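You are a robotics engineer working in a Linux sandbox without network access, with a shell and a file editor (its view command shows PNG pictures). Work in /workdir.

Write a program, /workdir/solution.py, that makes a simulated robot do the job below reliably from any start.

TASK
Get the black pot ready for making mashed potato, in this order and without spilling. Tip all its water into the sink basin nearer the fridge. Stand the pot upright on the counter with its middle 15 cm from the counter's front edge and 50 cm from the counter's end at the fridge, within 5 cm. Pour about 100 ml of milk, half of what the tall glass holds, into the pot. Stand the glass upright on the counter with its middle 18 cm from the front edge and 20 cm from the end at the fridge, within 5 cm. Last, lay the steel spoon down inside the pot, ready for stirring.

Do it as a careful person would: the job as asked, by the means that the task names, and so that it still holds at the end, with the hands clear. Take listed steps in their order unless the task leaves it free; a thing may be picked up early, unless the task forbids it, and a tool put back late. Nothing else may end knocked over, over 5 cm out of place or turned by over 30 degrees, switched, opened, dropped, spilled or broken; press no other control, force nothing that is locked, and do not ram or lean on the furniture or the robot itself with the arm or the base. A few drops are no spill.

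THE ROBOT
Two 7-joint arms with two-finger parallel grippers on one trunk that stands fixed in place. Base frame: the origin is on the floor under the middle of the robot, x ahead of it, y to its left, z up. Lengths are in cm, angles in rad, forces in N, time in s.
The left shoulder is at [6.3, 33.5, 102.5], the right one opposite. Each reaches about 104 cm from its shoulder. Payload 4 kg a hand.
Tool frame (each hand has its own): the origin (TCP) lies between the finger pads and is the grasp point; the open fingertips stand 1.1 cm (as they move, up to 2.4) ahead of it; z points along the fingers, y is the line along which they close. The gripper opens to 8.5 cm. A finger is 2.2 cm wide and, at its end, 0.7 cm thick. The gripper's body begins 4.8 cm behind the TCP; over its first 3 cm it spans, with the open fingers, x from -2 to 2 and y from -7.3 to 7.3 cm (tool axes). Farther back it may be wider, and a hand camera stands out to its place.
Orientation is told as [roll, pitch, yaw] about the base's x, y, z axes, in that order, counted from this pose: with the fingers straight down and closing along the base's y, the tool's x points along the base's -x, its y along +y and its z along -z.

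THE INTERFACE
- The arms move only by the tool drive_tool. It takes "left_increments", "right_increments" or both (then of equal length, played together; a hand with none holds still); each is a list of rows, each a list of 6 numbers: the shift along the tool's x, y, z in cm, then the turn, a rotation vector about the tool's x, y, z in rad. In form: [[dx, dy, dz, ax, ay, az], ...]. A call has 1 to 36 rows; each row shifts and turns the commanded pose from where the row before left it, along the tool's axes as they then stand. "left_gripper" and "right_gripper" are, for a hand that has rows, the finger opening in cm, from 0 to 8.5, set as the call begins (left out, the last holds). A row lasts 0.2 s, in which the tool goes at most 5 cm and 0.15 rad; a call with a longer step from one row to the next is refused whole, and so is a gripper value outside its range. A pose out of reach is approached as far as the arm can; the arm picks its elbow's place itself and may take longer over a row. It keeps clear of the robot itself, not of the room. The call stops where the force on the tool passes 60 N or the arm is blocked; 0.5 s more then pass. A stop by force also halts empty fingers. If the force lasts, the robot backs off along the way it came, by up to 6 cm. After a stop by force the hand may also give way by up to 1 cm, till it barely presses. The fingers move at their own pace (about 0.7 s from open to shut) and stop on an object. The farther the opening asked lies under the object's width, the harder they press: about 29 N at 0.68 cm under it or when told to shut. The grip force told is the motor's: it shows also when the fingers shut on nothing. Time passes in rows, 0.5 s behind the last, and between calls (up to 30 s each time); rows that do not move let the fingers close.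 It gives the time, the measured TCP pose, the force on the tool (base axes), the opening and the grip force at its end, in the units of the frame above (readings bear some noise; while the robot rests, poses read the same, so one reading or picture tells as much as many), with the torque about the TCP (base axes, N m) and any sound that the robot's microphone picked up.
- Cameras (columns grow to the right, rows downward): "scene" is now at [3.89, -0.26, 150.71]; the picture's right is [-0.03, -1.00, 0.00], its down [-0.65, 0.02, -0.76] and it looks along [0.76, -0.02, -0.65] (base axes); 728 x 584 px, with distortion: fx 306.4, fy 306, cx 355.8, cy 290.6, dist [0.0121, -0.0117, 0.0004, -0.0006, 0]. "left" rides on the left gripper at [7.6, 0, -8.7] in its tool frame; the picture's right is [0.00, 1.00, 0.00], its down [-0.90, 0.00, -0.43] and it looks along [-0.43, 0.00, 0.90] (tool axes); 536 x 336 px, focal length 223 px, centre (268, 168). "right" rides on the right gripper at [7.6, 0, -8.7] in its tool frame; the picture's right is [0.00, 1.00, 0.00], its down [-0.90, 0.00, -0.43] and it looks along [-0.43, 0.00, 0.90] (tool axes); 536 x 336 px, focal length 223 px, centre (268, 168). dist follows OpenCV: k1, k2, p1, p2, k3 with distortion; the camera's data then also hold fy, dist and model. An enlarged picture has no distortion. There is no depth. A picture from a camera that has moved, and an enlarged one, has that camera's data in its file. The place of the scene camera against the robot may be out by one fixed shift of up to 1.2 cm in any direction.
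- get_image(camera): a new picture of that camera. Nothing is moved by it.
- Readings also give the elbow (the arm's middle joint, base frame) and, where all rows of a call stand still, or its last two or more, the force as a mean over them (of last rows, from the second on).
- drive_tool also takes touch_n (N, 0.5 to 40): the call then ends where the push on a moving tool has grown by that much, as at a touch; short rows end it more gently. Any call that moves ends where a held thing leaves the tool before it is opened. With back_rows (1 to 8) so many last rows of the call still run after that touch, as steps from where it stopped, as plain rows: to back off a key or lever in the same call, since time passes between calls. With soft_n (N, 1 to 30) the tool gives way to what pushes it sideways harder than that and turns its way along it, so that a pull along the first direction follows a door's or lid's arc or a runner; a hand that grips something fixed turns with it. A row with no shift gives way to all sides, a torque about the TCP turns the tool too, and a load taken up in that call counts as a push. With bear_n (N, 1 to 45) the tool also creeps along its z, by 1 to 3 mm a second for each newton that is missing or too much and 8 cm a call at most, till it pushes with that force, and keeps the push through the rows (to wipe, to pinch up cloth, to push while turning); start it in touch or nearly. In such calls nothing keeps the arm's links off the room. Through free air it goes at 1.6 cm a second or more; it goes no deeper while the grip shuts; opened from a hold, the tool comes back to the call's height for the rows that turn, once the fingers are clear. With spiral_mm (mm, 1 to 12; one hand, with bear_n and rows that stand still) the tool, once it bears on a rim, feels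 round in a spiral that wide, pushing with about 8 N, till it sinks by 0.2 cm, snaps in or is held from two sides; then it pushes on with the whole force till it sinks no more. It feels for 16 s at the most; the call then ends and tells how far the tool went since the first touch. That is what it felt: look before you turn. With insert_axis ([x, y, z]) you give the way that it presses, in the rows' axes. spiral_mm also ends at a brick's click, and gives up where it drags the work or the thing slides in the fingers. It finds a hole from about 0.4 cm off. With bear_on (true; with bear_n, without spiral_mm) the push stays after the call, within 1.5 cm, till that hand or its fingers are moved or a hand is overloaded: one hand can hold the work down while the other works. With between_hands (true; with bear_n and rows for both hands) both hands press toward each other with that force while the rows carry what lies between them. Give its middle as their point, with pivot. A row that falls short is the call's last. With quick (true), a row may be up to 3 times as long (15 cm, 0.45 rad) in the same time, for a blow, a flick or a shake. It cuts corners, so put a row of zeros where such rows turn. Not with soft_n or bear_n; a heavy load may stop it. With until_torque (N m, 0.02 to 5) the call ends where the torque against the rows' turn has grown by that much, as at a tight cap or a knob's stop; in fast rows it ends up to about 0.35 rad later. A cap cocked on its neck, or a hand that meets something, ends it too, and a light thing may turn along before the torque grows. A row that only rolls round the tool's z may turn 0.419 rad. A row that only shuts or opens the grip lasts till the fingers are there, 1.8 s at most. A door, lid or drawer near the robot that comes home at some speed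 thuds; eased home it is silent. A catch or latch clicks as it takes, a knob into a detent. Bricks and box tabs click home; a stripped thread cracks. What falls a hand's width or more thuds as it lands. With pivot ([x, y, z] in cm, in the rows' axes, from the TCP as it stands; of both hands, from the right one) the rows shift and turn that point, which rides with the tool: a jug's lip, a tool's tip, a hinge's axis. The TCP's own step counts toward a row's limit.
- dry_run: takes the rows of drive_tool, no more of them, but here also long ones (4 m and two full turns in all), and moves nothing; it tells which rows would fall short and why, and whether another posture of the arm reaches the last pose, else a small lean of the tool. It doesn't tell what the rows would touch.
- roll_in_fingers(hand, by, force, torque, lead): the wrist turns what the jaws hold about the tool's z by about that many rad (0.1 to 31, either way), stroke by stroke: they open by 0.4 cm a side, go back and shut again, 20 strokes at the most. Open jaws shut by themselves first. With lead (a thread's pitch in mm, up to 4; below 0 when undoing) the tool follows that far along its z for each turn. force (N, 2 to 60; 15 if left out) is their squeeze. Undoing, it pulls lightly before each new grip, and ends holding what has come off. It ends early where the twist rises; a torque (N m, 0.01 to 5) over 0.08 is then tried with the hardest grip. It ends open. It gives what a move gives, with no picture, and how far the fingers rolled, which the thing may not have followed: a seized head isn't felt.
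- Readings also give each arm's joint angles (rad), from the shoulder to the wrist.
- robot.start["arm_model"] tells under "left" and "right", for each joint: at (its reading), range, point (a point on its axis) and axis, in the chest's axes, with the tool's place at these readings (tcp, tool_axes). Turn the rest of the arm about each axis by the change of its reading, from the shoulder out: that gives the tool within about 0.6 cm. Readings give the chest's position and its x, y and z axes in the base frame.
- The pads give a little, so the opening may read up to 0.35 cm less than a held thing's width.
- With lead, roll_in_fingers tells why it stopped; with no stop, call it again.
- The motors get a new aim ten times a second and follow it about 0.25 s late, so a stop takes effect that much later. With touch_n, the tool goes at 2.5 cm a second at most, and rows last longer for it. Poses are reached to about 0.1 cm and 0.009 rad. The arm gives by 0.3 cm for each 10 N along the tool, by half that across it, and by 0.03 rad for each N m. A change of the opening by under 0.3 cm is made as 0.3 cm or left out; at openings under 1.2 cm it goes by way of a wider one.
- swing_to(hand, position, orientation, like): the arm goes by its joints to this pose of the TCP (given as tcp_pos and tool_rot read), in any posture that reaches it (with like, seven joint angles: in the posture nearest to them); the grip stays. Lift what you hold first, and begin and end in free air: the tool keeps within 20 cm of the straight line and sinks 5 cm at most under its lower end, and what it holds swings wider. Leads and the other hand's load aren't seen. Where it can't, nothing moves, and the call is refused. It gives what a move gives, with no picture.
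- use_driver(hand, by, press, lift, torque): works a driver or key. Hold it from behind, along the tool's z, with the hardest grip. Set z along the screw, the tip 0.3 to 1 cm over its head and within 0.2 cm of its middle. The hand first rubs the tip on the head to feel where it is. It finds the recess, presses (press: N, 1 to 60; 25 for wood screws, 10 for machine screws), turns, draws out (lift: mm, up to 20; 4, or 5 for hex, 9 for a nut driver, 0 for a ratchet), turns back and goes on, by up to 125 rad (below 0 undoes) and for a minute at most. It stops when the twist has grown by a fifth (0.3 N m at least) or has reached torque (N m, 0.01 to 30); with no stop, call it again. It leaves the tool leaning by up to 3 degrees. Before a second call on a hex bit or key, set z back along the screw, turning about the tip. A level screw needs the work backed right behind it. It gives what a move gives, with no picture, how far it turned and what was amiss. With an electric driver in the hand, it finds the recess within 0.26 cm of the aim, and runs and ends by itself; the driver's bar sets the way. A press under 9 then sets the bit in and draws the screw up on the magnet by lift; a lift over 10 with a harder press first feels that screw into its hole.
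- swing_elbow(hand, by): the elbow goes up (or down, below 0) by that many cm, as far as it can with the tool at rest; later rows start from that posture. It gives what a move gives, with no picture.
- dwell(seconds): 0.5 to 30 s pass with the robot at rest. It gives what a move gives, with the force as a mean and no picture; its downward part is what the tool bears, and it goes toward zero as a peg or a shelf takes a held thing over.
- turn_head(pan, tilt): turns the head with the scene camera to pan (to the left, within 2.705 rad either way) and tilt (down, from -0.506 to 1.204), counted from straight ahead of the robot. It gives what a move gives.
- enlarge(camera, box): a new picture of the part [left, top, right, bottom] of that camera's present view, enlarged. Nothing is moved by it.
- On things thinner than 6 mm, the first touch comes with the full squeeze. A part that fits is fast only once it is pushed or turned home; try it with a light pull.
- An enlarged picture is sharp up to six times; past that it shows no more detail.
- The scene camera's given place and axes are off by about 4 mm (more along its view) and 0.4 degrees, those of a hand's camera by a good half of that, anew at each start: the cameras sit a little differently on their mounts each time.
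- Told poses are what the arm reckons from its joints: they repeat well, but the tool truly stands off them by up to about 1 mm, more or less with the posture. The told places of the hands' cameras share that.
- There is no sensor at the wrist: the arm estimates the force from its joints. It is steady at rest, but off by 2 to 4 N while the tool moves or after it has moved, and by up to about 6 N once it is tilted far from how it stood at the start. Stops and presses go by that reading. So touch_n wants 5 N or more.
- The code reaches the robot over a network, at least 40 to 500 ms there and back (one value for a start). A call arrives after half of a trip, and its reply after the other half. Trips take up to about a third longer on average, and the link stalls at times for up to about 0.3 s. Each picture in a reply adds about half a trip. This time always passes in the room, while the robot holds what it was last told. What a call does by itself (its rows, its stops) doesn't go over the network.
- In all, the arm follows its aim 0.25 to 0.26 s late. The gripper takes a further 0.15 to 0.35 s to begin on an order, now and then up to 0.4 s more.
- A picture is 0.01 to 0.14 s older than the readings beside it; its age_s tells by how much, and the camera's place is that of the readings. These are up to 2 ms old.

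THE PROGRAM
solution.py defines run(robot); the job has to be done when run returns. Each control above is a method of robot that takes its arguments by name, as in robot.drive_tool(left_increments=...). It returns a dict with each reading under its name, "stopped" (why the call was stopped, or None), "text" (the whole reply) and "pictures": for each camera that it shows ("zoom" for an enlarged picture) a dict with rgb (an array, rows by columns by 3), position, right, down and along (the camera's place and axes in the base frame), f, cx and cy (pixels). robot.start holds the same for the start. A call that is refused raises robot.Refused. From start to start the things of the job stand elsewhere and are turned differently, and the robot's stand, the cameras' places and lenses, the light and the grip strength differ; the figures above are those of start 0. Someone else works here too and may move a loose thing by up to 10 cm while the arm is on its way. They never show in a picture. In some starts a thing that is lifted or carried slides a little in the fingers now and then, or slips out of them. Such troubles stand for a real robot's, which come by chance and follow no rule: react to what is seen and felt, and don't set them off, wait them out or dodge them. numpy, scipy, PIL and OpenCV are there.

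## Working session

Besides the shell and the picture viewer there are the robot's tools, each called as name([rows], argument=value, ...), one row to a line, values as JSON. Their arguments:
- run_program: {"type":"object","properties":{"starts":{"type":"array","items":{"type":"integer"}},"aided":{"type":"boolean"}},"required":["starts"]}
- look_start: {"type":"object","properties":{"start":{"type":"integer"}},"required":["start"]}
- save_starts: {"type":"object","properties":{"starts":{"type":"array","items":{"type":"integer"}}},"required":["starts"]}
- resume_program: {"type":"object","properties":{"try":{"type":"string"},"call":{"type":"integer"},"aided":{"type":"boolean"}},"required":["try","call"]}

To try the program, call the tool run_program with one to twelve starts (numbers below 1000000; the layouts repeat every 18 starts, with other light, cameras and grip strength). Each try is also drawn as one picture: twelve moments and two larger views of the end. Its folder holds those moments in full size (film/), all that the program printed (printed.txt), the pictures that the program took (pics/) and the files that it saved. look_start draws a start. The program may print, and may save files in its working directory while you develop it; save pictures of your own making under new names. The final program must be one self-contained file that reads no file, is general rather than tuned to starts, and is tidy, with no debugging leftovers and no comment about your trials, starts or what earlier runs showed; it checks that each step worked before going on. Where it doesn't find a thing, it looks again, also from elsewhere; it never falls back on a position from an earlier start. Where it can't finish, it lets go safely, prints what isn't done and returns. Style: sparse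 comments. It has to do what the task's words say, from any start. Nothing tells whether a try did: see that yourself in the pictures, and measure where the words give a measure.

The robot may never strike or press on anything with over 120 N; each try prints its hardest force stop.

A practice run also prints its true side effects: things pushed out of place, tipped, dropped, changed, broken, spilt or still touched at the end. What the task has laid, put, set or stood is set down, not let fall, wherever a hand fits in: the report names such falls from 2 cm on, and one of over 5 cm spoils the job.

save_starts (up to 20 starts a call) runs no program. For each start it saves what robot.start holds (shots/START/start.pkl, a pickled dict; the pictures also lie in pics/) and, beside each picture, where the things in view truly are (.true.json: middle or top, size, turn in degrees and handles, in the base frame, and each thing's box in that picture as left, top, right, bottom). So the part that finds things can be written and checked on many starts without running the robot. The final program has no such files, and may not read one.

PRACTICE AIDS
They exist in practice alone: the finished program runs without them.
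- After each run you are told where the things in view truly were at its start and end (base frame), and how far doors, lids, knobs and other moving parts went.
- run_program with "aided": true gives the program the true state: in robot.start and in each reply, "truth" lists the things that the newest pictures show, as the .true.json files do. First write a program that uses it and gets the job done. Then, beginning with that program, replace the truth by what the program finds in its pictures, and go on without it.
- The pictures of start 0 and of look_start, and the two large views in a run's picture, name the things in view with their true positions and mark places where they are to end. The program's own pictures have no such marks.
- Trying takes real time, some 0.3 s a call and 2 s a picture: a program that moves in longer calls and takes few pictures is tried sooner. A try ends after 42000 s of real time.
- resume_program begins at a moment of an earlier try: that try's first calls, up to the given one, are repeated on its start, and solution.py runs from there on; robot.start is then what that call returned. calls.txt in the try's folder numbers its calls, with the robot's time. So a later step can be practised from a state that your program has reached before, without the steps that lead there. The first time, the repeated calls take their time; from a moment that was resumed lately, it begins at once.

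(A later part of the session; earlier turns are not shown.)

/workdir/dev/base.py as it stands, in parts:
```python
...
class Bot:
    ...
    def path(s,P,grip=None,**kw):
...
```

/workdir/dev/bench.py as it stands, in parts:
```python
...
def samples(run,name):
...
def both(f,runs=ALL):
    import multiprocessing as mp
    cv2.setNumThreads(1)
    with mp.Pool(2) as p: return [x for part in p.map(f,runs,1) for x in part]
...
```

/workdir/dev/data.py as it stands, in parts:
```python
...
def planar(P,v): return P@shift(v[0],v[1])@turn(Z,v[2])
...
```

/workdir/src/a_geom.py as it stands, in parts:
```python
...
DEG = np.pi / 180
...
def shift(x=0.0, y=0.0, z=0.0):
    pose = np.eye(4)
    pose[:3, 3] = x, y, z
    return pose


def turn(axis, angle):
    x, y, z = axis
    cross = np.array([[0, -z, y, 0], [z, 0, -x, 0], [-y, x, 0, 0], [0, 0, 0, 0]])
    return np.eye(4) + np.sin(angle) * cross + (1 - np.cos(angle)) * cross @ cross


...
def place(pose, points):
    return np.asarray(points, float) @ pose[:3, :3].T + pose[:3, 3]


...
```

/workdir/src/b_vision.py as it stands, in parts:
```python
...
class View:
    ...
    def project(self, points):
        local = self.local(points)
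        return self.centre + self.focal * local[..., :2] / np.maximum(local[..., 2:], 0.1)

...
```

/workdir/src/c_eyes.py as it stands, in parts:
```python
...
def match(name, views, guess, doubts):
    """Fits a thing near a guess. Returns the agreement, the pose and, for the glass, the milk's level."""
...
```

View /tmp/m.png

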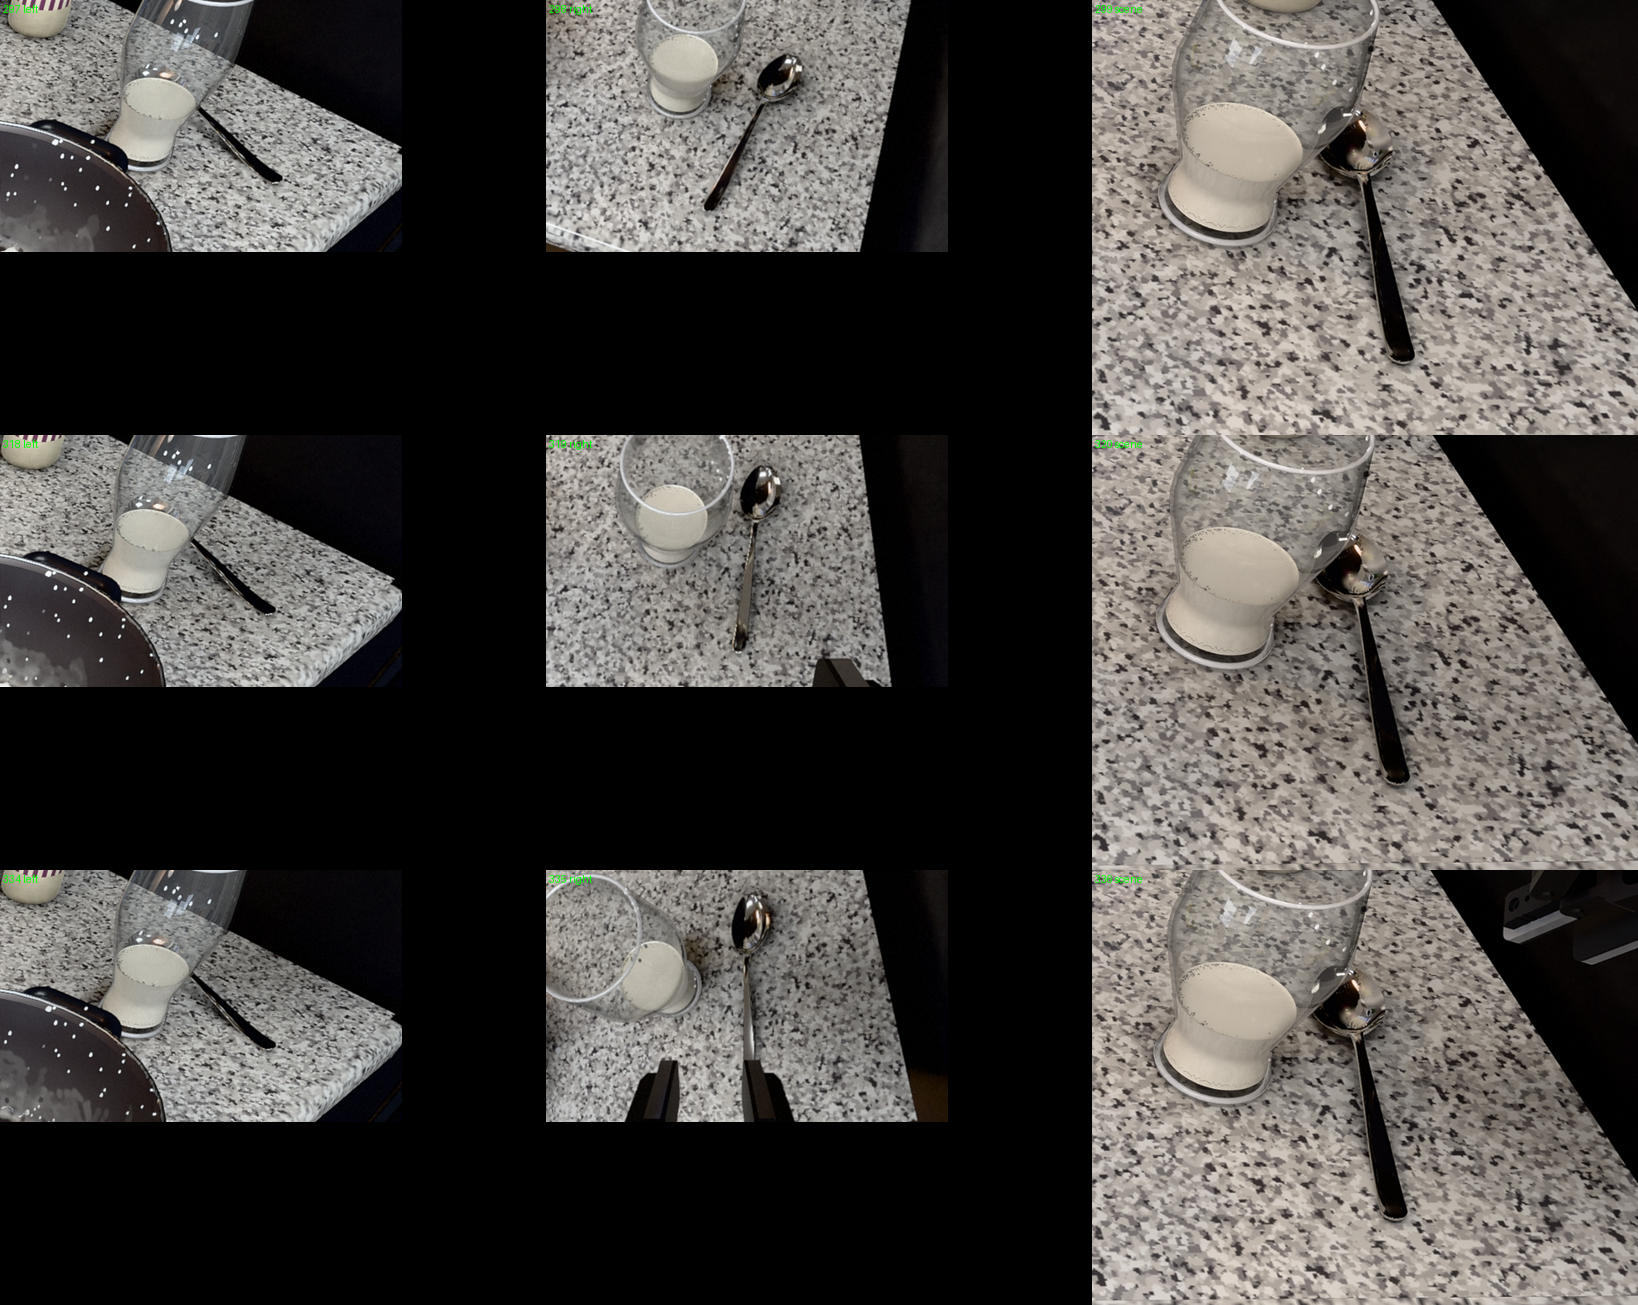

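```bash
cd /workdir; cat > /tmp/t.py <<'E'
import sys; sys.path.insert(0,'dev')
from bench import *
S=G['SIGHTS']; s0=S['spoon']
V=[s0,s0._replace(grip=.9,standing=(1,.5,0,.25,0,.08)),s0._replace(grip=.9,standing=(1,.5,.2,.25,.02,.08))]
def f(run):
    rng=np.random.default_rng(1); out=[]
    for r,ns,vs,T,held in samples(run,'spoon'):
        if min(np.linalg.norm(v.project(place(T,(0,0,1)))/v.size-.5) for v in vs)>.1: continue
        guess=planar(T,rng.normal(0,(.4,.4,.03)))
        for kind,g in (('true',guess),('flip',guess@turn(Z,np.pi)),('false',guess@turn(Z,rng.uniform(-.5,.5))@shift(0,rng.choice((-1,1))*rng.uniform(3,8)))):
            row=[]
            for v in V:
                S['spoon']=v; a,P,_=match('spoon',vs,g,v.standing); e=err(P@shift(z=.9),T); row+=[a*(kind!='false' or np.hypot(*e[:2])>1),np.hypot(*e[:2]),abs(e[2])]
            out.append([kind]+row)
            if kind=='true' and row[0]<.55: print(run,ns,np.array(row),'roll %.0f'%(np.arcsin(P[2,1])/DEG),r.l.raw('spoon',ns[-1])['tilt'],'dz %.2f pitch %.1f'%(place(P,(0,0,.9))[2]-92.4,P[2,0]/DEG))
    return out
R=both(f)
for kind in sorted({r[0] for r in R}):
    S=np.array([r[1:] for r in R if r[0]==kind]).reshape(-1,len(V),3); print(kind,len(S))
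    for i in range(len(V)): print('  ',i,'a',np.percentile(S[:,i,0],(0,10,50,90,100)),'pos',np.percentile(S[:,i,1],(50,90,100)),'yaw',np.percentile(S[:,i,2],(50,90,100)))
E
time OMP_NUM_THREADS=1 python /tmp/t.py
```

```text
010_start38 [154, 155, 156] [0.48 0.15 0.11 0.54 0.31 0.45 0.52 0.32 0.48] roll -11 17 dz -0.02 pitch -0.5
010_start38 [158, 159, 160] [0.51 0.3  0.65 0.58 0.31 0.37 0.61 0.34 0.46] roll 14 17 dz -0.03 pitch -0.4
010_start38 [163, 164, 165] [0.4  0.13 0.87 0.56 0.18 0.55 0.54 0.18 0.38] roll 10 17 dz -0.02 pitch -0.5
010_start40 [155, 156, 157] [0.4  0.06 0.61 0.41 0.04 0.37 0.39 0.03 0.35] roll -6 14 dz -0.01 pitch -0.4
010_start40 [168, 169, 170] [0.5  0.04 1.16 0.5  0.03 1.13 0.56 0.13 0.82] roll -2 14 dz 0.01 pitch 0.5
010_start40 [172, 173, 174] [0.41 0.22 4.37 0.45 0.26 4.14 0.47 0.26 4.14] roll -4 14 dz -0.00 pitch -0.4
010_start44 [76, 77, 78] [0.51 0.11 0.35 0.47 0.05 0.74 0.47 0.04 0.85] roll 2 0 dz 0.03 pitch 0.4
010_start44 [129, 130, 131] [0.49 0.24 0.29 0.48 0.2  0.66 0.5  0.2  1.  ] roll 3 0 dz 0.01 pitch 0.5
010_start44 [133, 134, 135] [0.51 0.29 0.25 0.51 0.29 0.57 0.51 0.3  0.69] roll 3 0 dz -0.02 pitch 0.4
011_start68 [22, 23, 24] [0.54 0.07 0.74 0.54 0.08 3.83 0.53 0.05 3.36] roll 16 0 dz 0.08 pitch 0.2
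011_start68 [131, 132, 133] [0.54 0.45 0.26 0.63 0.39 0.45 0.64 0.38 0.74] roll 3 0 dz 0.04 pitch -0.4
011_start68 [136, 137, 138] [0.43 0.53 5.09 0.49 0.48 5.86 0.55 0.47 4.67] roll 12 0 dz 0.14 pitch 1.0
010_start25 [138, 139, 140] [0.53 0.21 0.44 0.5  0.16 0.67 0.52 0.3  0.94] roll -3 0 dz 0.09 pitch 0.8
010_start37 [154, 155, 156] [0.48 0.11 1.3  0.41 0.36 4.01 0.47 0.3  1.8 ] roll -13 17 dz -0.00 pitch -0.2
010_start37 [157, 158, 159] [0.5  0.17 0.92 0.51 0.3  1.88 0.48 0.36 1.59] roll -0 17 dz 0.03 pitch 0.4
010_start37 [194, 195, 196] [0.31 0.28 0.4  0.39 1.11 0.72 0.39 1.2  0.39] roll -12 17 dz -0.04 pitch 0.5
010_start37 [199, 200, 201] [0.43 0.32 0.08 0.62 0.34 0.47 0.63 0.34 0.38] roll 10 17 dz -0.01 pitch -0.3
010_start39 [131, 132, 133] [0.52 0.2  0.01 0.53 0.36 0.69 0.6  0.25 0.69] roll -3 0 dz 0.05 pitch 0.8
010_start39 [140, 141, 142] [0.54 0.04 0.23 0.56 0.05 0.29 0.6  0.18 0.81] roll -2 0 dz 0.02 pitch 0.9
010_start42 [181, 182, 183] [0.52 0.25 0.35 0.47 0.12 3.31 0.44 0.13 3.2 ] roll 16 0 dz 0.02 pitch 0.5
011_start28 [22, 23, 24] [0.55 0.25 0.41 0.36 0.62 0.11 0.36 0.65 0.32] roll 5 0 dz 0.00 pitch 0.2
011_start28 [75, 76, 77] [0.51 0.23 0.38 0.37 0.62 0.21 0.37 0.63 0.4 ] roll 5 0 dz 0.01 pitch 0.3
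011_start28 [209, 210, 211] [0.49 0.16 0.53 0.48 0.25 0.61 0.48 0.28 0.36] roll -1 0 dz 0.04 pitch 0.4
011_start28 [213, 214, 215] [0.54 0.19 0.31 0.48 0.24 0.02 0.5  0.24 0.03] roll 0 0 dz 0.02 pitch 0.6
011_start28 [247, 248, 249] [0.52 0.3  3.4  0.51 0.25 1.56 0.51 0.24 1.52] roll -6 14 dz 0.07 pitch -0.4
011_start28 [251, 252, 253] [0.45 0.07 2.61 0.6  0.07 1.81 0.62 0.1  1.48] roll -6 14 dz 0.05 pitch -0.4
011_start28 [297, 298, 299] [0.42 0.17 1.56 0.46 0.17 0.36 0.46 0.17 0.32] roll -9 14 dz -0.00 pitch -0.6
011_start28 [310, 311, 312] [0.39 0.19 2.69 0.49 0.24 3.2  0.53 0.26 3.38] roll 3 14 dz 0.06 pitch 0.2
011_start28 [318, 319, 320] [0.3  0.09 2.51 0.53 0.24 3.34 0.55 0.24 3.42] roll 3 14 dz 0.05 pitch 0.2
011_start28 [322, 323, 324] [0.28 0.17 2.03 0.32 0.16 1.95 0.35 0.22 1.84] roll 0 14 dz 0.06 pitch -0.5
011_start28 [328, 329, 330] [0.29 0.24 1.78 0.39 0.25 1.28 0.46 0.22 1.14] roll -3 14 dz -0.00 pitch -0.4
011_start28 [334, 335, 336] [0.4  0.39 1.29 0.56 0.14 0.13 0.56 0.15 0.14] roll -10 14 dz 0.03 pitch -0.8
011_start28 [369, 370, 371] [0.47 0.11 1.43 0.56 0.26 0.55 0.54 0.26 0.45] roll -9 14 dz 0.04 pitch -0.4
011_start28 [375, 376, 377] [0.43 0.3  1.74 0.54 0.28 0.43 0.53 0.29 0.41] roll -10 14 dz 0.04 pitch -0.4
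011_start28 [379, 380, 381] [0.39 0.37 1.42 0.59 0.19 0.14 0.53 0.48 0.3 ] roll -7 14 dz 0.04 pitch -0.7
false 102
   0 a [0.03 0.11 0.16 0.24 0.33] pos [4.63 7.02 8.08] yaw [16.19 28.87 36.91]
   1 a [0.03 0.12 0.18 0.25 0.4 ] pos [4.57 6.99 8.06] yaw [15.32 28.03 35.74]
   2 a [0.03 0.12 0.19 0.27 0.4 ] pos [4.54 7.01 8.07] yaw [15.52 28.19 36.85]
flip 102
   0 a [0.12 0.18 0.26 0.34 0.41] pos [0.49 0.97 1.38] yaw [177.32 179.55 179.97]
   1 a [0.12 0.23 0.37 0.47 0.61] pos [0.41 0.84 1.18] yaw [177.2  179.35 179.89]
   2 a [0.12 0.23 0.37 0.47 0.61] pos [0.42 0.87 1.17] yaw [177.34 179.15 179.86]
true 102
   0 a [0.28 0.42 0.6  0.7  0.84] pos [0.24 0.37 0.53] yaw [0.51 1.55 5.09]
   1 a [0.32 0.47 0.61 0.73 0.82] pos [0.25 0.4  1.11] yaw [0.4  1.87 5.86]
   2 a [0.35 0.47 0.62 0.74 0.81] pos [0.26 0.42 1.2 ] yaw [0.38 1.59 4.67]
real	1m1.069s
user	1m53.031s
sys	0m2.288s
```

```bash
cd /workdir && ls && ls src dev runs && wc -l src/*.py && cat src/a_geom.py src/b_vision.py
```

```text
dev
pics
runs
shots
solution.py
src
src_old
start0
dev:
base.py
bench.py
brief.sh
build.sh
cam.py
d_job_draft.py
data.py
e1.py
e2.py
e3.py
e4.py
fake.py
fk.sh
ikfit.py
k1.py
k2.py
k3.py
k4.py
k5.py
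k6.py
k7.py
k8.py
kin.py
lay.py
logpics.py
mont.py
replay.py
sub.py

runs:
002_start0
003_start0
004_start0
005_start0
006_start1
007_start2
007_start3
007_start4
007_start5
008_start10
008_start11
008_start12
008_start13
008_start14
008_start15
008_start16
008_start17
008_start6
008_start7
008_start8
008_start9
009_start18
009_start19
009_start20
009_start21
009_start22
009_start23
009_start24
009_start26
009_start30
009_start32
009_start33
009_start34
010_start25
010_start27
010_start36
010_start37
010_start38
010_start39
010_start40
010_start41
010_start42
010_start44
010_start50
010_start51
011_start28
011_start29
011_start60
011_start68

src:
a_geom.py
b_vision.py
c_body.py
c_eyes.py
d_plan.py
e_job.py
y_dry.py
z_log.py
  297 src/a_geom.py
  284 src/b_vision.py
   80 src/c_body.py
  147 src/c_eyes.py
  215 src/d_plan.py
  344 src/e_job.py
   17 src/y_dry.py
   68 src/z_log.py
 1452 total
"""Empty the black pot into the sink, pour half the milk into it and lay the spoon inside.

Lengths are in cm. The counter frame has its origin at the counter's front corner by the fridge,
x toward the wall, y toward the sink and z up from the top.
"""
from collections import namedtuple
from itertools import product
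from operator import itemgetter

import cv2
import numpy as np
from scipy import ndimage
from scipy.interpolate import PchipInterpolator
from scipy.optimize import brentq, least_squares
from scipy.spatial.transform import Rotation

HANDS = ("left", "right")
CAMERAS = (*HANDS, "scene")
SIDE = {"left": 1, "right": -1}
X, Y, Z = np.eye(3)
DEG = np.pi / 180

POT_GOAL = np.array([15.0, 50.0])
GLASS_GOAL = np.array([18.0, 20.0])
MILK_ML = 100.0

COUNTER_HEIGHT, COUNTER_LIP = 91.5, 3.0
BASIN_DEPTH, BASIN_WIDTH, BASIN_FLANGE = 42.0, 37.0, 3.0
POT_RADIUS, POT_HEIGHT, POT_FLOOR = 12.3, 10.6, 0.4
HANDLE_REACH, HANDLE_HEIGHT = 15.2, 8.8
HANDLE_LOOP = np.array([[4.0, 11.8], [3.7, 13.3], [3.3, 14.75], [2.4, 15.2], [1.2, 15.2], [0.0, 15.2]])
GLASS_Z = np.array([0.0, 1.0, 2.0, 3.3, 5.0, 6.0, 8.0, 9.7, 12.0, 15.0])
GLASS_R = np.array([3.1, 3.05, 2.85, 2.75, 3.15, 3.5, 4.2, 4.5, 4.35, 4.0])
GLASS_WALL, GLASS_FLOOR, GLASS_WAIST, GLASS_HEIGHT = 0.27, 0.9, 4.1, 15.0
COLANDER_RADIUS, COLANDER_HEIGHT = 11.4, 10.6
SPOON_REACH = 9.45


class Trouble(Exception):
    """A step did not work out."""


def shift(x=0.0, y=0.0, z=0.0):
    pose = np.eye(4)
    pose[:3, 3] = x, y, z
    return pose


def turn(axis, angle):
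    x, y, z = axis
    cross = np.array([[0, -z, y, 0], [z, 0, -x, 0], [-y, x, 0, 0], [0, 0, 0, 0]])
    return np.eye(4) + np.sin(angle) * cross + (1 - np.cos(angle)) * cross @ cross


def make_pose(position, rotation):
    pose = shift(*position)
    pose[:3, :3] = rotation
    return pose


def inverse(pose):
    return np.linalg.inv(pose)


def place(pose, points):
    return np.asarray(points, float) @ pose[:3, :3].T + pose[:3, 3]


def yaw_of(pose):
    return np.arctan2(pose[1, 0], pose[0, 0])


def twist(a, b):
    """The shift and rotation vector that lead from pose a to pose b, in a's axes."""
    step = inverse(a) @ b
    return np.r_[step[:3, 3], Rotation.from_matrix(step[:3, :3]).as_rotvec()]


def from_twist(step):
    return make_pose(step[:3], Rotation.from_rotvec(step[3:]).as_matrix())


def gap(a, b):
    step = twist(a, b)
    return np.linalg.norm(step[:3]), np.linalg.norm(step[3:])


def line(a, b, pace=3.0, spin=0.12, ease=False):
    distance, angle = gap(a, b)
    count = int(max(distance / pace, angle / spin) * (1.5 if ease else 1)) + 1
    shares = np.arange(1, count + 1) / count
    if ease:
        shares = shares ** 2 * (3 - 2 * shares)
    step = twist(a, b)
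    return [a @ from_twist(step * share) for share in shares]


def chain(poses, pace=3.0, spin=0.12):
    return [step for a, b in zip(poses, poses[1:]) for step in line(a, b, pace, spin)]


def aim(heading, dip):
    """Tool orientation with the fingers toward the heading, dipped below level, camera on top."""
    level = make_pose((0, 0, 0), np.c_[Z, -Y, X])
    return turn(Z, heading) @ turn(Y, dip) @ level


def ring(radius, height, count=90):
    angles = np.linspace(0, 2 * np.pi, count, endpoint=False)
    return np.c_[radius * np.cos(angles), radius * np.sin(angles), np.full(count, height)]


class Arm:
    """Kinematics of one arm, from the model that the robot tells."""

    def __init__(self, start, hand):
        model = start["arm_model"][hand]
        chest = shift(*start["chest position"])
        self.side = SIDE[hand]
        self.home = np.array(model["at"])
        self.low, self.high = np.array(model["range"]).T
        self.points = place(chest, model["point"])
        self.axes = np.array(model["axis"]) / np.linalg.norm(model["axis"], axis=1)[:, None]
        axes = Rotation.from_matrix(np.array(model["tool_axes"]).T).as_matrix()
        self.tool = chest @ make_pose(model["tcp"], axes)

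    def forward(self, joints):
        link, points, axes = np.eye(4), [], []
        for point, axis, angle in zip(self.points, self.axes, joints - self.home):
            points.append(place(link, point))
            axes.append(link[:3, :3] @ axis)
            link = link @ turn(axis, angle)
            link[:3, 3] = points[-1] - link[:3, :3] @ point
        return link @ self.tool, np.array(points), np.array(axes)

    def track(self, pose, joints):
        """The nearest joint angles that reach the pose, or None."""
        for _ in range(25):
            tool, points, axes = self.forward(joints)
            error = (twist(tool, pose).reshape(2, 3) @ tool[:3, :3].T / [[30], [1]]).ravel()
            if np.abs(error).max() < 1e-3:
                return joints
            jacobian = np.vstack([np.cross(axes, tool[:3, 3] - points).T / 30, axes.T])
            step = jacobian.T @ np.linalg.solve(jacobian @ jacobian.T + 1e-4 * np.eye(6), error)
            joints = np.clip(joints + step * min(1, 0.5 / np.abs(step).max()), self.low, self.high)
        return None

    def postures(self, path, joints):
        """The joint angles that the arm passes through along tool poses, or None."""
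        passed = [joints]
        for pose in path:
            passed.append(self.track(pose, passed[-1]))
            if passed[-1] is None:
                return None
        return passed

    def posture(self, pose, wrist_up=False):
        """Joint angles for the pose with the elbow up and the wrist bent down or up, or None."""
        wrist = place(pose, place(inverse(self.tool), self.points[5])) - self.points[1]
        upper, fore = np.linalg.norm(self.points[[3, 5]] - self.points[[1, 3]], axis=1)
        span = np.linalg.norm(wrist)
        if not upper - fore < span < upper + fore:
            return None
        elbow = np.arccos((span ** 2 - upper ** 2 - fore ** 2) / (2 * upper * fore))
        lean = np.arccos(wrist[2] / span) - np.arcsin(fore * np.sin(elbow) / span)
        joints = np.array([-self.side * np.arctan2(wrist[1], wrist[0]), lean, 0, elbow, 0, 0, 0])
        tool, _, axes = self.forward(joints)
        basis = np.c_[np.cross(axes[5], axes[4]), axes[5], axes[4]]
        rest = basis.T @ pose[:3, :3] @ tool[:3, :3].T @ basis
        sign = -1 if wrist_up else 1
        joints[4:] = (np.arctan2(sign * rest[1, 2], sign * rest[0, 2]),
                      sign * np.arccos(np.clip(rest[2, 2], -1, 1)),
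                      np.arctan2(sign * rest[2, 1], -sign * rest[2, 0]))
        return self.track(pose, np.clip(joints, self.low, self.high))

    def slack(self, joints):
        """How far the joints are from their ends and the elbow from straight."""
        return min((joints - self.low).min(), (self.high - joints).min(), joints[3] - 0.25)

    def spheres(self, joints):
        shoulder, elbow, wrist = self.forward(joints)[1][[1, 3, 5]]
        centres = np.vstack([np.linspace(shoulder, elbow, 7)[3:6], np.linspace(elbow, wrist, 6)])
        return np.c_[centres, [4.6, 4.6, 5.0, 6.5, 5.0, 4.4, 4.3, 4.6, 6.0]]


def hand_spheres(pose, opening):
    """The hand from fingertips to wrist, as rows of centre and radius."""
    half = opening / 2
    ahead = np.sqrt(33.05 - (half - 0.57) ** 2) - 4.4
    joint = np.array([0, half + 1.9, ahead - 4.0, 1.4])
    knuckle = np.array([0, 5.0 + 0.16 * half, -6.35 - 0.55 * half, 1.4])
    side = np.array([[0.6, half + 0.35, ahead + 0.6, 0.5], [-0.6, half + 0.35, ahead + 0.6, 0.5],
                     [0, half + 0.5, ahead - 1.2, 1.0], joint, (joint + knuckle) / 2, knuckle,
                     [5.3, 2.8, -15.6, 2.2]])
    body = np.array([[0, 0, -10, 3.8], [0, 0, -13, 3.9], [0, 0, -17, 3.9], [0, 0, -21, 4.0],
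                     [0, 0, -26, 4.8], [8.2, 0, -10.1, 2.2], [-3.5, 0, -9.5, 1.9]])
    return moved(pose, np.vstack([side, side * [1, -1, 1, 1], body]))


def moved(pose, spheres):
    return np.c_[place(pose, spheres[:, :3]), spheres[:, 3]]


def apart(spheres, others):
    return (np.linalg.norm(spheres[:, None, :3] - others[:, :3], axis=2) - spheres[:, 3:] - others[:, 3]).min()


def handle_points():
    loops = np.vstack([HANDLE_LOOP * signs for signs in product((1, -1), repeat=2)])
    return np.c_[loops, np.full(len(loops), HANDLE_HEIGHT)]


# Spheres along the pot's outline, and spheres that fill the things which may hide others.
POT_OUTLINE = np.insert(np.vstack([ring(POT_RADIUS - 0.7, POT_HEIGHT - 0.7, 48), ring(10.8, 0.7, 48), handle_points()]),
                        3, 0.7, axis=1)
BULK = {"pot": np.insert(np.vstack([ring(8.2, 7.2, 14), ring(7.8, 3.4, 14)]), 3, 3.5, axis=1),
        "glass": np.array([[0, 0, 2.5, 3.6], [0, 0, 8.5, 4.5], [0, 0, 12.0, 5.0]])}


class Kitchen:
    """What is known of the room: the frames of counter and basin and the poses of the things, in the base frame."""

    FURNITURE = np.array([
        [[-10, -90, -90], [70, -3.5, 90]],   # fridge
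        [[31, -5, 45], [70, 70, 130]],       # wall cabinet
        [[35.5, 0, 0], [70, 13.5, 22]],      # bottles along the back
        [[44, 0, 0], [70, 46, 29]],
        [[41, 109, 0], [70, 122, 31]],       # tap
    ])

    def __init__(self, counter, basin):
        self.counter, self.basin = counter, basin
        self.things = {}

    def at(self, x, y, z=0.0, yaw=0.0):
        return self.counter @ shift(x, y, z) @ turn(Z, yaw)

    def spot(self, pose):
        return place(inverse(self.counter), pose[:3, 3])[:2]

    def clearance(self, spheres, **changes):
        """Least distance from the spheres to furniture and things; changes move things or drop them."""
        points = spheres[:, :3]
        local = place(inverse(self.counter), points)[:, None]
        beyond = np.maximum(self.FURNITURE[:, 0] - local, local - self.FURNITURE[:, 1])
        distances = [np.linalg.norm(np.maximum(beyond, 0), axis=2).min(axis=1)]
        for name, pose in {**self.things, **changes}.items():
            if pose is None:
                continue
            local = place(inverse(pose), points)
            for x, y, radius, bottom, top in SHAPES[name]:
                across = np.hypot(local[:, 0] - x, local[:, 1] - y) - radius
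                above = np.maximum(local[:, 2] - top, bottom - local[:, 2])
                inside = np.minimum(np.maximum(across, above), 0)
                distances.append(np.hypot(np.maximum(across, 0), np.maximum(above, 0)) + inside)
        return (np.min(distances, axis=0) - spheres[:, 3]).min()


# Upright cylinders that enclose each thing: x, y, radius, bottom, top.
SHAPES = {
    "pot": [(0, 0, 11.8, 0, 9.6), (0, 0, POT_RADIUS, 9.6, POT_HEIGHT)]
           + [(x, y, 2.4, 7.9, 9.6) for x in (-2.4, 0, 2.4) for y in (-13.9, 13.9)],
    "glass": [(0, 0, 3.5, 0, 6), (0, 0, 4.55, 6, 13), (0, 0, 4.2, 13, GLASS_HEIGHT)],
    "colander": [(0, 0, 9, 0, 5), (0, 0, COLANDER_RADIUS, 5, COLANDER_HEIGHT), (0, 0, 13.5, 12.5, 14)],
    "spoon": [(x, 0, 1.0, 0, 1.8) for x in np.arange(-8.5, 4, 1.5)] + [(5.3, 0, 2, 0, 1.8), (7.5, 0, 2, 0, 1.8)],
}


def handle_grip(hand, lean):
    """The tool's pose on its handle in the pot's frame, leaning outward about the bar."""
    side = SIDE[hand]
    return shift(0, side * HANDLE_REACH, HANDLE_HEIGHT) @ turn(X, -side * lean) @ aim(0, np.pi / 2)


def glass_grip():
    """The tool's pose on the glass's waist, in a glass frame whose x is the way of approach."""
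    return shift(-0.3, 0, GLASS_WAIST) @ aim(0, 16 * DEG)


def milk_volume(level):
    heights = np.linspace(GLASS_FLOOR, level, 200)
    areas = np.pi * (np.interp(heights, GLASS_Z, GLASS_R) - GLASS_WALL) ** 2
    return areas.mean() * (level - GLASS_FLOOR)


def kept_volume(tilt):
    """What the glass holds below its lip at this tilt."""
    heights = np.linspace(GLASS_FLOOR, GLASS_HEIGHT, 300)
    radii = np.interp(heights, GLASS_Z, GLASS_R) - GLASS_WALL
    chord = np.clip((radii[-1] - (GLASS_HEIGHT - heights) / np.tan(tilt)) / radii, -1, 1)
    areas = radii ** 2 * (np.arccos(chord) - chord * np.sqrt(1 - chord ** 2))
    return areas.mean() * (GLASS_HEIGHT - GLASS_FLOOR)


def pouring_tilt(volume):
    """The tilt at which the glass keeps this much."""
    return brentq(lambda tilt: kept_volume(tilt) - volume, 0.1, 2.0)


def camera_pose(picture):
    return make_pose(picture["position"], np.c_[picture["right"], picture["down"], picture["along"]])


class View:
    """One picture, with its camera's geometry and the parts of the robot that may hide things."""

    def __init__(self, picture, pose, spheres):
        self.rgb = picture["rgb"].astype(np.float32)
        self.grey = self.rgb.mean(axis=2)
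        self.white = max(np.percentile(self.grey, 88), 60)
        self.pose = pose
        self.focal, self.centre = picture["f"], np.array([picture["cx"], picture["cy"]])
        self.size = np.array(self.grey.shape[::-1])
        spheres = moved(inverse(self.pose), spheres) + (0, 0, 0, 0.6)
        self.spheres = spheres[np.linalg.norm(spheres[:, :3], axis=1) > spheres[:, 3]]

    def local(self, points):
        return place(inverse(self.pose), points)

    def project(self, points):
        local = self.local(points)
        return self.centre + self.focal * local[..., :2] / np.maximum(local[..., 2:], 0.1)

    def sees(self, points):
        local, pixels = self.local(points), self.project(points)
        length = np.linalg.norm(local, axis=-1, keepdims=True)
        along = local / length @ self.spheres[:, :3].T
        pierced = (self.spheres[:, :3] ** 2).sum(axis=1) - along ** 2 < self.spheres[:, 3] ** 2
        hidden = (pierced & (along > 0) & (along < length + 1)).any(axis=-1)
        return ((pixels > 2) & (pixels < self.size - 3)).all(axis=-1) & ~hidden

    def read(self, image, points):
        return cv2.remap(image, self.project(points).astype(np.float32), None, cv2.INTER_LINEAR,
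                         borderMode=cv2.BORDER_REPLICATE)


def blur(image, sigma):
    return cv2.GaussianBlur(image, (0, 0), sigma)


# Cues: for each pixel, above zero where it looks so and below zero where it does not.

def darkness(view):
    return 2 - 5 * view.grey / view.white


def yellowness(view):
    return 8 * (view.rgb[..., :2].min(axis=2) - view.rgb[..., 2]) / view.white - 2.2


def smoothness(view):
    grain = blur(np.abs(blur(view.grey, 0.8) - blur(view.grey, 2.5)), 2) / (blur(view.grey, 3) + 20)
    return 2 - 4 * grain / (np.median(grain[view.grey >= min(0.5 * view.white, view.grey.max())]) + 1e-4)


def milkiness(view):
    return np.minimum.reduce([smoothness(view), -darkness(view), -yellowness(view)])


def grid(frame, area, step, height=0.0):
    (x0, x1), (y0, y1) = area
    x, y = np.mgrid[x0:x1:step, y0:y1:step]
    return place(frame, np.dstack([x, y, np.full_like(x, height)]))


def overhead(views, cue, points):
    return sum(view.sees(points) * view.read(blur(np.clip(cue(view), -1, 1), 0.8), points) for view in views)


def search(views, cue, points, discs, band, yaws=(0,), usable=True):
    """Places (grid point, yaw) where a shape of discs (x, y, radius) stands out from the band around it, best first."""
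    step = np.linalg.norm(points[1, 0] - points[0, 0])
    plan = usable * overhead(views, cue, points)
    discs = np.array(discs, float)
    half = round((np.hypot(*discs.T[:2]) + discs[:, 2] + band).max() / step)
    cells = grid(np.eye(4), [(-half, half + 1)] * 2, 1)[..., None, :2] * step
    outside = (np.linalg.norm(cells - discs[:, :2], axis=3) - discs[:, 2]).min(axis=2)
    shape, around = outside < 0, (outside > step) & (outside < band)
    kernel = shape / shape.sum() - around / around.sum()
    scores = np.array([cv2.filter2D(plan, -1, ndimage.rotate(kernel, yaw, reshape=False, order=1),
                                    borderType=cv2.BORDER_CONSTANT) for yaw in yaws])
    best = scores.max(axis=0)
    peaks = sorted(np.argwhere(best == ndimage.maximum_filter(best, round(4 / step))), key=lambda at: -best[tuple(at)])
    return [(points[i, j], yaws[scores[:, i, j].argmax()] * DEG) for i, j in peaks]


ACROSS = np.linspace(-4, 4, 161)


def edge(mean, spread):
    """Evidence, across a curve, of a step with an even tone on at least one side."""
    step = np.linalg.norm(np.roll(mean, 2, axis=1) - np.roll(mean, -2, axis=1), axis=2) / 1.7
    return step / (np.minimum(np.roll(spread, 4, axis=1), np.roll(spread, -4, axis=1)) + 6)


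def light_line(mean, spread):
    """Evidence of a line that is lighter than its two sides on average, and lighter than a side of even tone."""
    grey = mean.mean(axis=2)
    sides, spreads = (np.array([np.roll(part, by, axis=1) for by in (6, -6)]) for part in (grey, spread))
    return np.maximum(grey - np.maximum(sides.mean(axis=0), (sides - spreads).max(axis=0)), 0) / (0.5 * spread + 6)


def handle_bar(mean, spread):
    edges = np.sqrt(edge(mean, spread))
    return np.roll(edges, 15, axis=1) * np.roll(edges, -15, axis=1)


def dense(points, count):
    lengths = np.r_[0, np.cumsum(np.linalg.norm(np.diff(points, axis=0), axis=1))]
    return PchipInterpolator(lengths, points)(np.linspace(0, lengths[-1], count))


def scan(view, points, evidence):
    """Directions across a curve as the view sees it, the evidence along them (0 to 1), and what is in sight."""
    across = np.cross(np.gradient(points, axis=0), points - view.pose[:3, 3])
    across /= np.linalg.norm(across, axis=1, keepdims=True)
    strip = view.read(view.rgb, points[:, None] + across[:, None] * ACROSS[:, None]) * (200 / view.white)
    mean = ndimage.uniform_filter1d(strip, 15, axis=0)
    spread = np.sqrt(np.abs(ndimage.uniform_filter1d(strip ** 2, 15, axis=0) - mean ** 2).mean(axis=2))
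    strength = evidence(mean, spread)
    peak = ndimage.maximum_filter1d(strength, 7, axis=1)
    return across, strength ** 3 / (peak ** 3 + 8) * (np.abs(ACROSS) < 3), view.sees(points)


def fit(views, curves, doubts, reach=0.8):
    """Fits curves(values), a list of (points, evidence), to the views; each camera may be off a little.

    The values start at zero, and doubts are their likely sizes. Returns the agreement (0 to 1) and the values.
    """
    count = len(doubts)
    middle = curves(np.zeros(count))[0][0].mean(axis=0)
    scales = np.r_[doubts, np.repeat([0.1 + 0.005 * np.linalg.norm(view.local(middle)) for view in views], 3)]
    state = np.zeros(len(scales))
    for width in np.geomspace(reach, 0.07, 6):
        values, slips = np.split(state * scales, [count])
        shapes = [curves(values + nudge) for nudge in np.vstack([np.zeros(count), 1e-3 * np.eye(count)])]
        points = np.array([np.vstack([curve for curve, _ in shape]) for shape in shapes])
        scans = [[scan(view, curve + slip, evidence) for curve, evidence in shapes[0]]
                 for view, slip in zip(views, slips.reshape(-1, 3))]
        across, strength, seen = (np.array([np.concatenate([one[part] for one in each]) for each in scans])
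                                  for part in range(3))
        slope = np.dstack([np.einsum("knd,vnd->vnk", points[1:] - points[0], across) / 1e-3,
                           np.einsum("vw,vnd->vnwd", np.eye(len(views)), across).reshape(*seen.shape, -1)])
        slope, found, step = slope[seen][::3] * scales, strength[seen][::3], np.zeros(len(state))
        for _ in range(12):
            pull = found * np.exp(-0.5 * ((ACROSS - (slope @ step)[:, None]) / width) ** 2)
            pull *= 0.15 / width ** 2 / (pull.sum(axis=1, keepdims=True) + 1)
            step = np.linalg.solve(slope.T * pull.sum(axis=1) @ slope + np.eye(len(state)),
                                   slope.T @ (pull @ ACROSS) - state)
        state += step
    starts = np.cumsum([0] + [len(curve) for curve, _ in shapes[0][:-1]])
    hits = (strength[..., np.abs(ACROSS) < 0.12].max(axis=2) * seen).sum(axis=0)
    shares = np.add.reduceat(hits + 0.02, starts) / np.add.reduceat(seen.sum(axis=0) + 0.05, starts)
    return 1 / np.mean(1 / shares), (state * scales)[:count]


def fit_flat(views, curves, guess, doubts, reach=0.8):
    """Fits curves(pose) by a shift and a turn on the level. Returns the agreement and the pose."""
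    def pose_of(values):
        return guess @ shift(*values[:2]) @ turn(Z, values[2])

    agreement, values = fit(views, lambda values: curves(pose_of(values)), doubts, reach)
    return agreement, pose_of(values)


def counter_curves(pose):
    return [(place(pose, np.linspace((4, 0, 0), (36, 0, 0), 200)), edge),
            (place(pose, np.linspace((0, 3, -COUNTER_LIP), (0, 45, -COUNTER_LIP), 250)), edge)]


def basin_curves(pose):
    depth, width, flange = BASIN_DEPTH, BASIN_WIDTH, BASIN_FLANGE
    sides = [((x, 3, 0), (x, width - 3, 0)) for x in (-flange, 0, depth)]
    sides += [((3, y, 0), (depth - 3, y, 0)) for y in (-flange, 0, width)]
    return [(place(pose, np.linspace(start, end, 120)), edge) for start, end in sides]


def colander_curves(pose):
    return [(place(pose, ring(COLANDER_RADIUS, COLANDER_HEIGHT, 300)), edge)]


def handle_loops(scale=1.0):
    loop = np.vstack([HANDLE_LOOP, HANDLE_LOOP[-2::-1] * (-1, 1)])
    middle = np.array([0, loop[0, 1]])
    handle = dense(np.c_[middle + scale * (loop - middle), np.full(len(loop), HANDLE_HEIGHT)], 90)[4:-4]
    return [handle, handle * (1, -1, 1)]


def pot_curves(pose):
    rim = ring(POT_RADIUS - 0.4, POT_HEIGHT - 0.35, 400)
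    return [(place(pose, rim), light_line)] + [(place(pose, loop), handle_bar) for loop in handle_loops()]


def handle_yaw(views, pose):
    """The turn of the pot at which its handles are darker than what shows inside and around their loops."""
    yaws = np.arange(-90, 90, 2) * DEG
    loops = np.array([np.vstack(handle_loops(scale)) for scale in (0.6, 1, 1.4)])
    points = np.array([place(pose @ turn(Z, yaw), loops) for yaw in yaws]).swapaxes(0, 1)
    contrast = 0
    for view in views:
        inside, bar, around = (view.read(blur(view.grey, 1) / view.white, part) for part in points)
        contrast += (np.clip(np.minimum(inside, around) - bar, 0, 0.3) * view.sees(points[1])).sum(axis=1)
    return yaws[contrast.argmax()]


def spoon_width(along):
    bowl = 1.95 * np.sqrt(np.maximum(1 - ((along - 6.45) / 3) ** 2, 0))
    return np.maximum(bowl, np.interp(along, (-SPOON_REACH, -9, -7, 3.5, SPOON_REACH), (0.02, 0.55, 0.58, 0.27, 0.02)))


def spoon_curves(pose):
    along = np.linspace(-SPOON_REACH, SPOON_REACH, 64)
    height = np.interp(along, (-SPOON_REACH, -6, -3, 0, 2.5, SPOON_REACH), (0.2, 0.35, 0.75, 1.35, 1.65, 0.9))
    outline = dense(np.c_[along, spoon_width(along), height], 140)
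    return [(place(pose, part * (1, side, 1)), edge) for side in (1, -1) for part in np.split(outline, [90])]


def glass_curves(pose, level=GLASS_HEIGHT / 2):
    """The edge of the milk, which lies level and crosses the glass's axis that high, and the rim."""
    around, heights = ring(1, 0, 150), np.full(150, level)
    for _ in range(4):
        surface = around * (np.interp(heights, GLASS_Z, GLASS_R) - GLASS_WALL)[:, None]
        heights = level - surface @ pose[2, :3] / pose[2, 2]
    return [(place(pose, surface + np.outer(heights, Z)), edge),
            (place(pose, ring(GLASS_R[-1] - 0.2, GLASS_HEIGHT - 0.12, 160)), light_line)]


def granite_pairs(scene, view, frame):
    """Spots of the counter's top: where the scene camera and where a hand's camera sees the same grain."""
    step, size, margin = 0.125, 64, 32
    points = grid(frame, [(-2, 42), (-2, 72)], step)
    far, near = (blur(plan, 1.2) - blur(plan, 5) for plan in (each.read(each.grey, points) for each in (scene, view)))
    pairs = []
    for i, j in product(*(range(margin, length - size - margin, 48) for length in far.shape)):
        scores = cv2.matchTemplate(far[i - margin:i + size + margin, j - margin:j + size + margin],
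                                   near[i:i + size, j:j + size], cv2.TM_CCOEFF_NORMED)
        di, dj = np.unravel_index(scores.argmax(), scores.shape)
        best = scores[di, dj]
        scores[max(di - 6, 0):di + 7, max(dj - 6, 0):dj + 7] = 0
        if best > max(0.3, 1.5 * scores.max()):
            i, j = i + size // 2, j + size // 2
            pairs.append((points[i + di - margin, j + dj - margin], points[i, j]))
    return pairs


def camera_correction(scene, pairs):
    """The shift and turn of the scene camera, in its own axes, that make it agree with the hands' cameras."""
    seen, true = np.swapaxes(pairs, 0, 1)

    def misfit(step):
        sights = scene.local(seen), place(inverse(scene.pose @ from_twist(step)), true)
        apart = sights[0][:, :2] * sights[1][:, 2:] / sights[0][:, 2:] - sights[1][:, :2]
        return np.r_[apart.ravel() / 0.4, step / (1, 1, 1, 0.008, 0.008, 0.008)]

    return from_twist(least_squares(misfit, np.zeros(6), loss="soft_l1").x)


def best_place(plan, pattern, points):
    """The grid point under the pattern's corner, six cells in, where the pattern suits the plan best."""
    scores = cv2.matchTemplate(plan.astype(np.float32), pattern.astype(np.float32), cv2.TM_CCORR)
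    i, j = np.unravel_index(scores.argmax(), scores.shape)
    return points[i + 6, j + 6]


def counter_corner(view):
    """Roughly, the near right corner of the bright top."""
    points = grid(shift(z=COUNTER_HEIGHT), [(5, 95), (-95, 20)], 0.5)
    pattern = np.ones((66, 66))
    pattern[6:, 6:], pattern[13:, 13:] = -1, 0
    return best_place(overhead([view], darkness, points), pattern, points) + (1.3, 0, 0)


def basin_corner(view, counter):
    """Roughly, the near right corner of the first basin from the fridge, by its straight edges."""
    points = grid(counter, [(-1, 66), (30, 135)], 0.5)
    straight = sum(np.abs(ndimage.uniform_filter1d(steps, 15, axis)) / (ndimage.uniform_filter1d(abs(steps), 15, axis) + 5)
                   for axis, steps in zip((1, 0), np.gradient(view.read(blur(view.grey, 0.8), points))))
    pattern = np.zeros((round(2 * BASIN_DEPTH) + 7, round(2 * BASIN_WIDTH) + 7))
    for side, _ in basin_curves(shift(3, 3)):
        pattern[tuple(np.rint(2 * side.T[:2]).astype(int))] = 1
    return best_place(straight ** 2 * view.sees(points), pattern, points)
```

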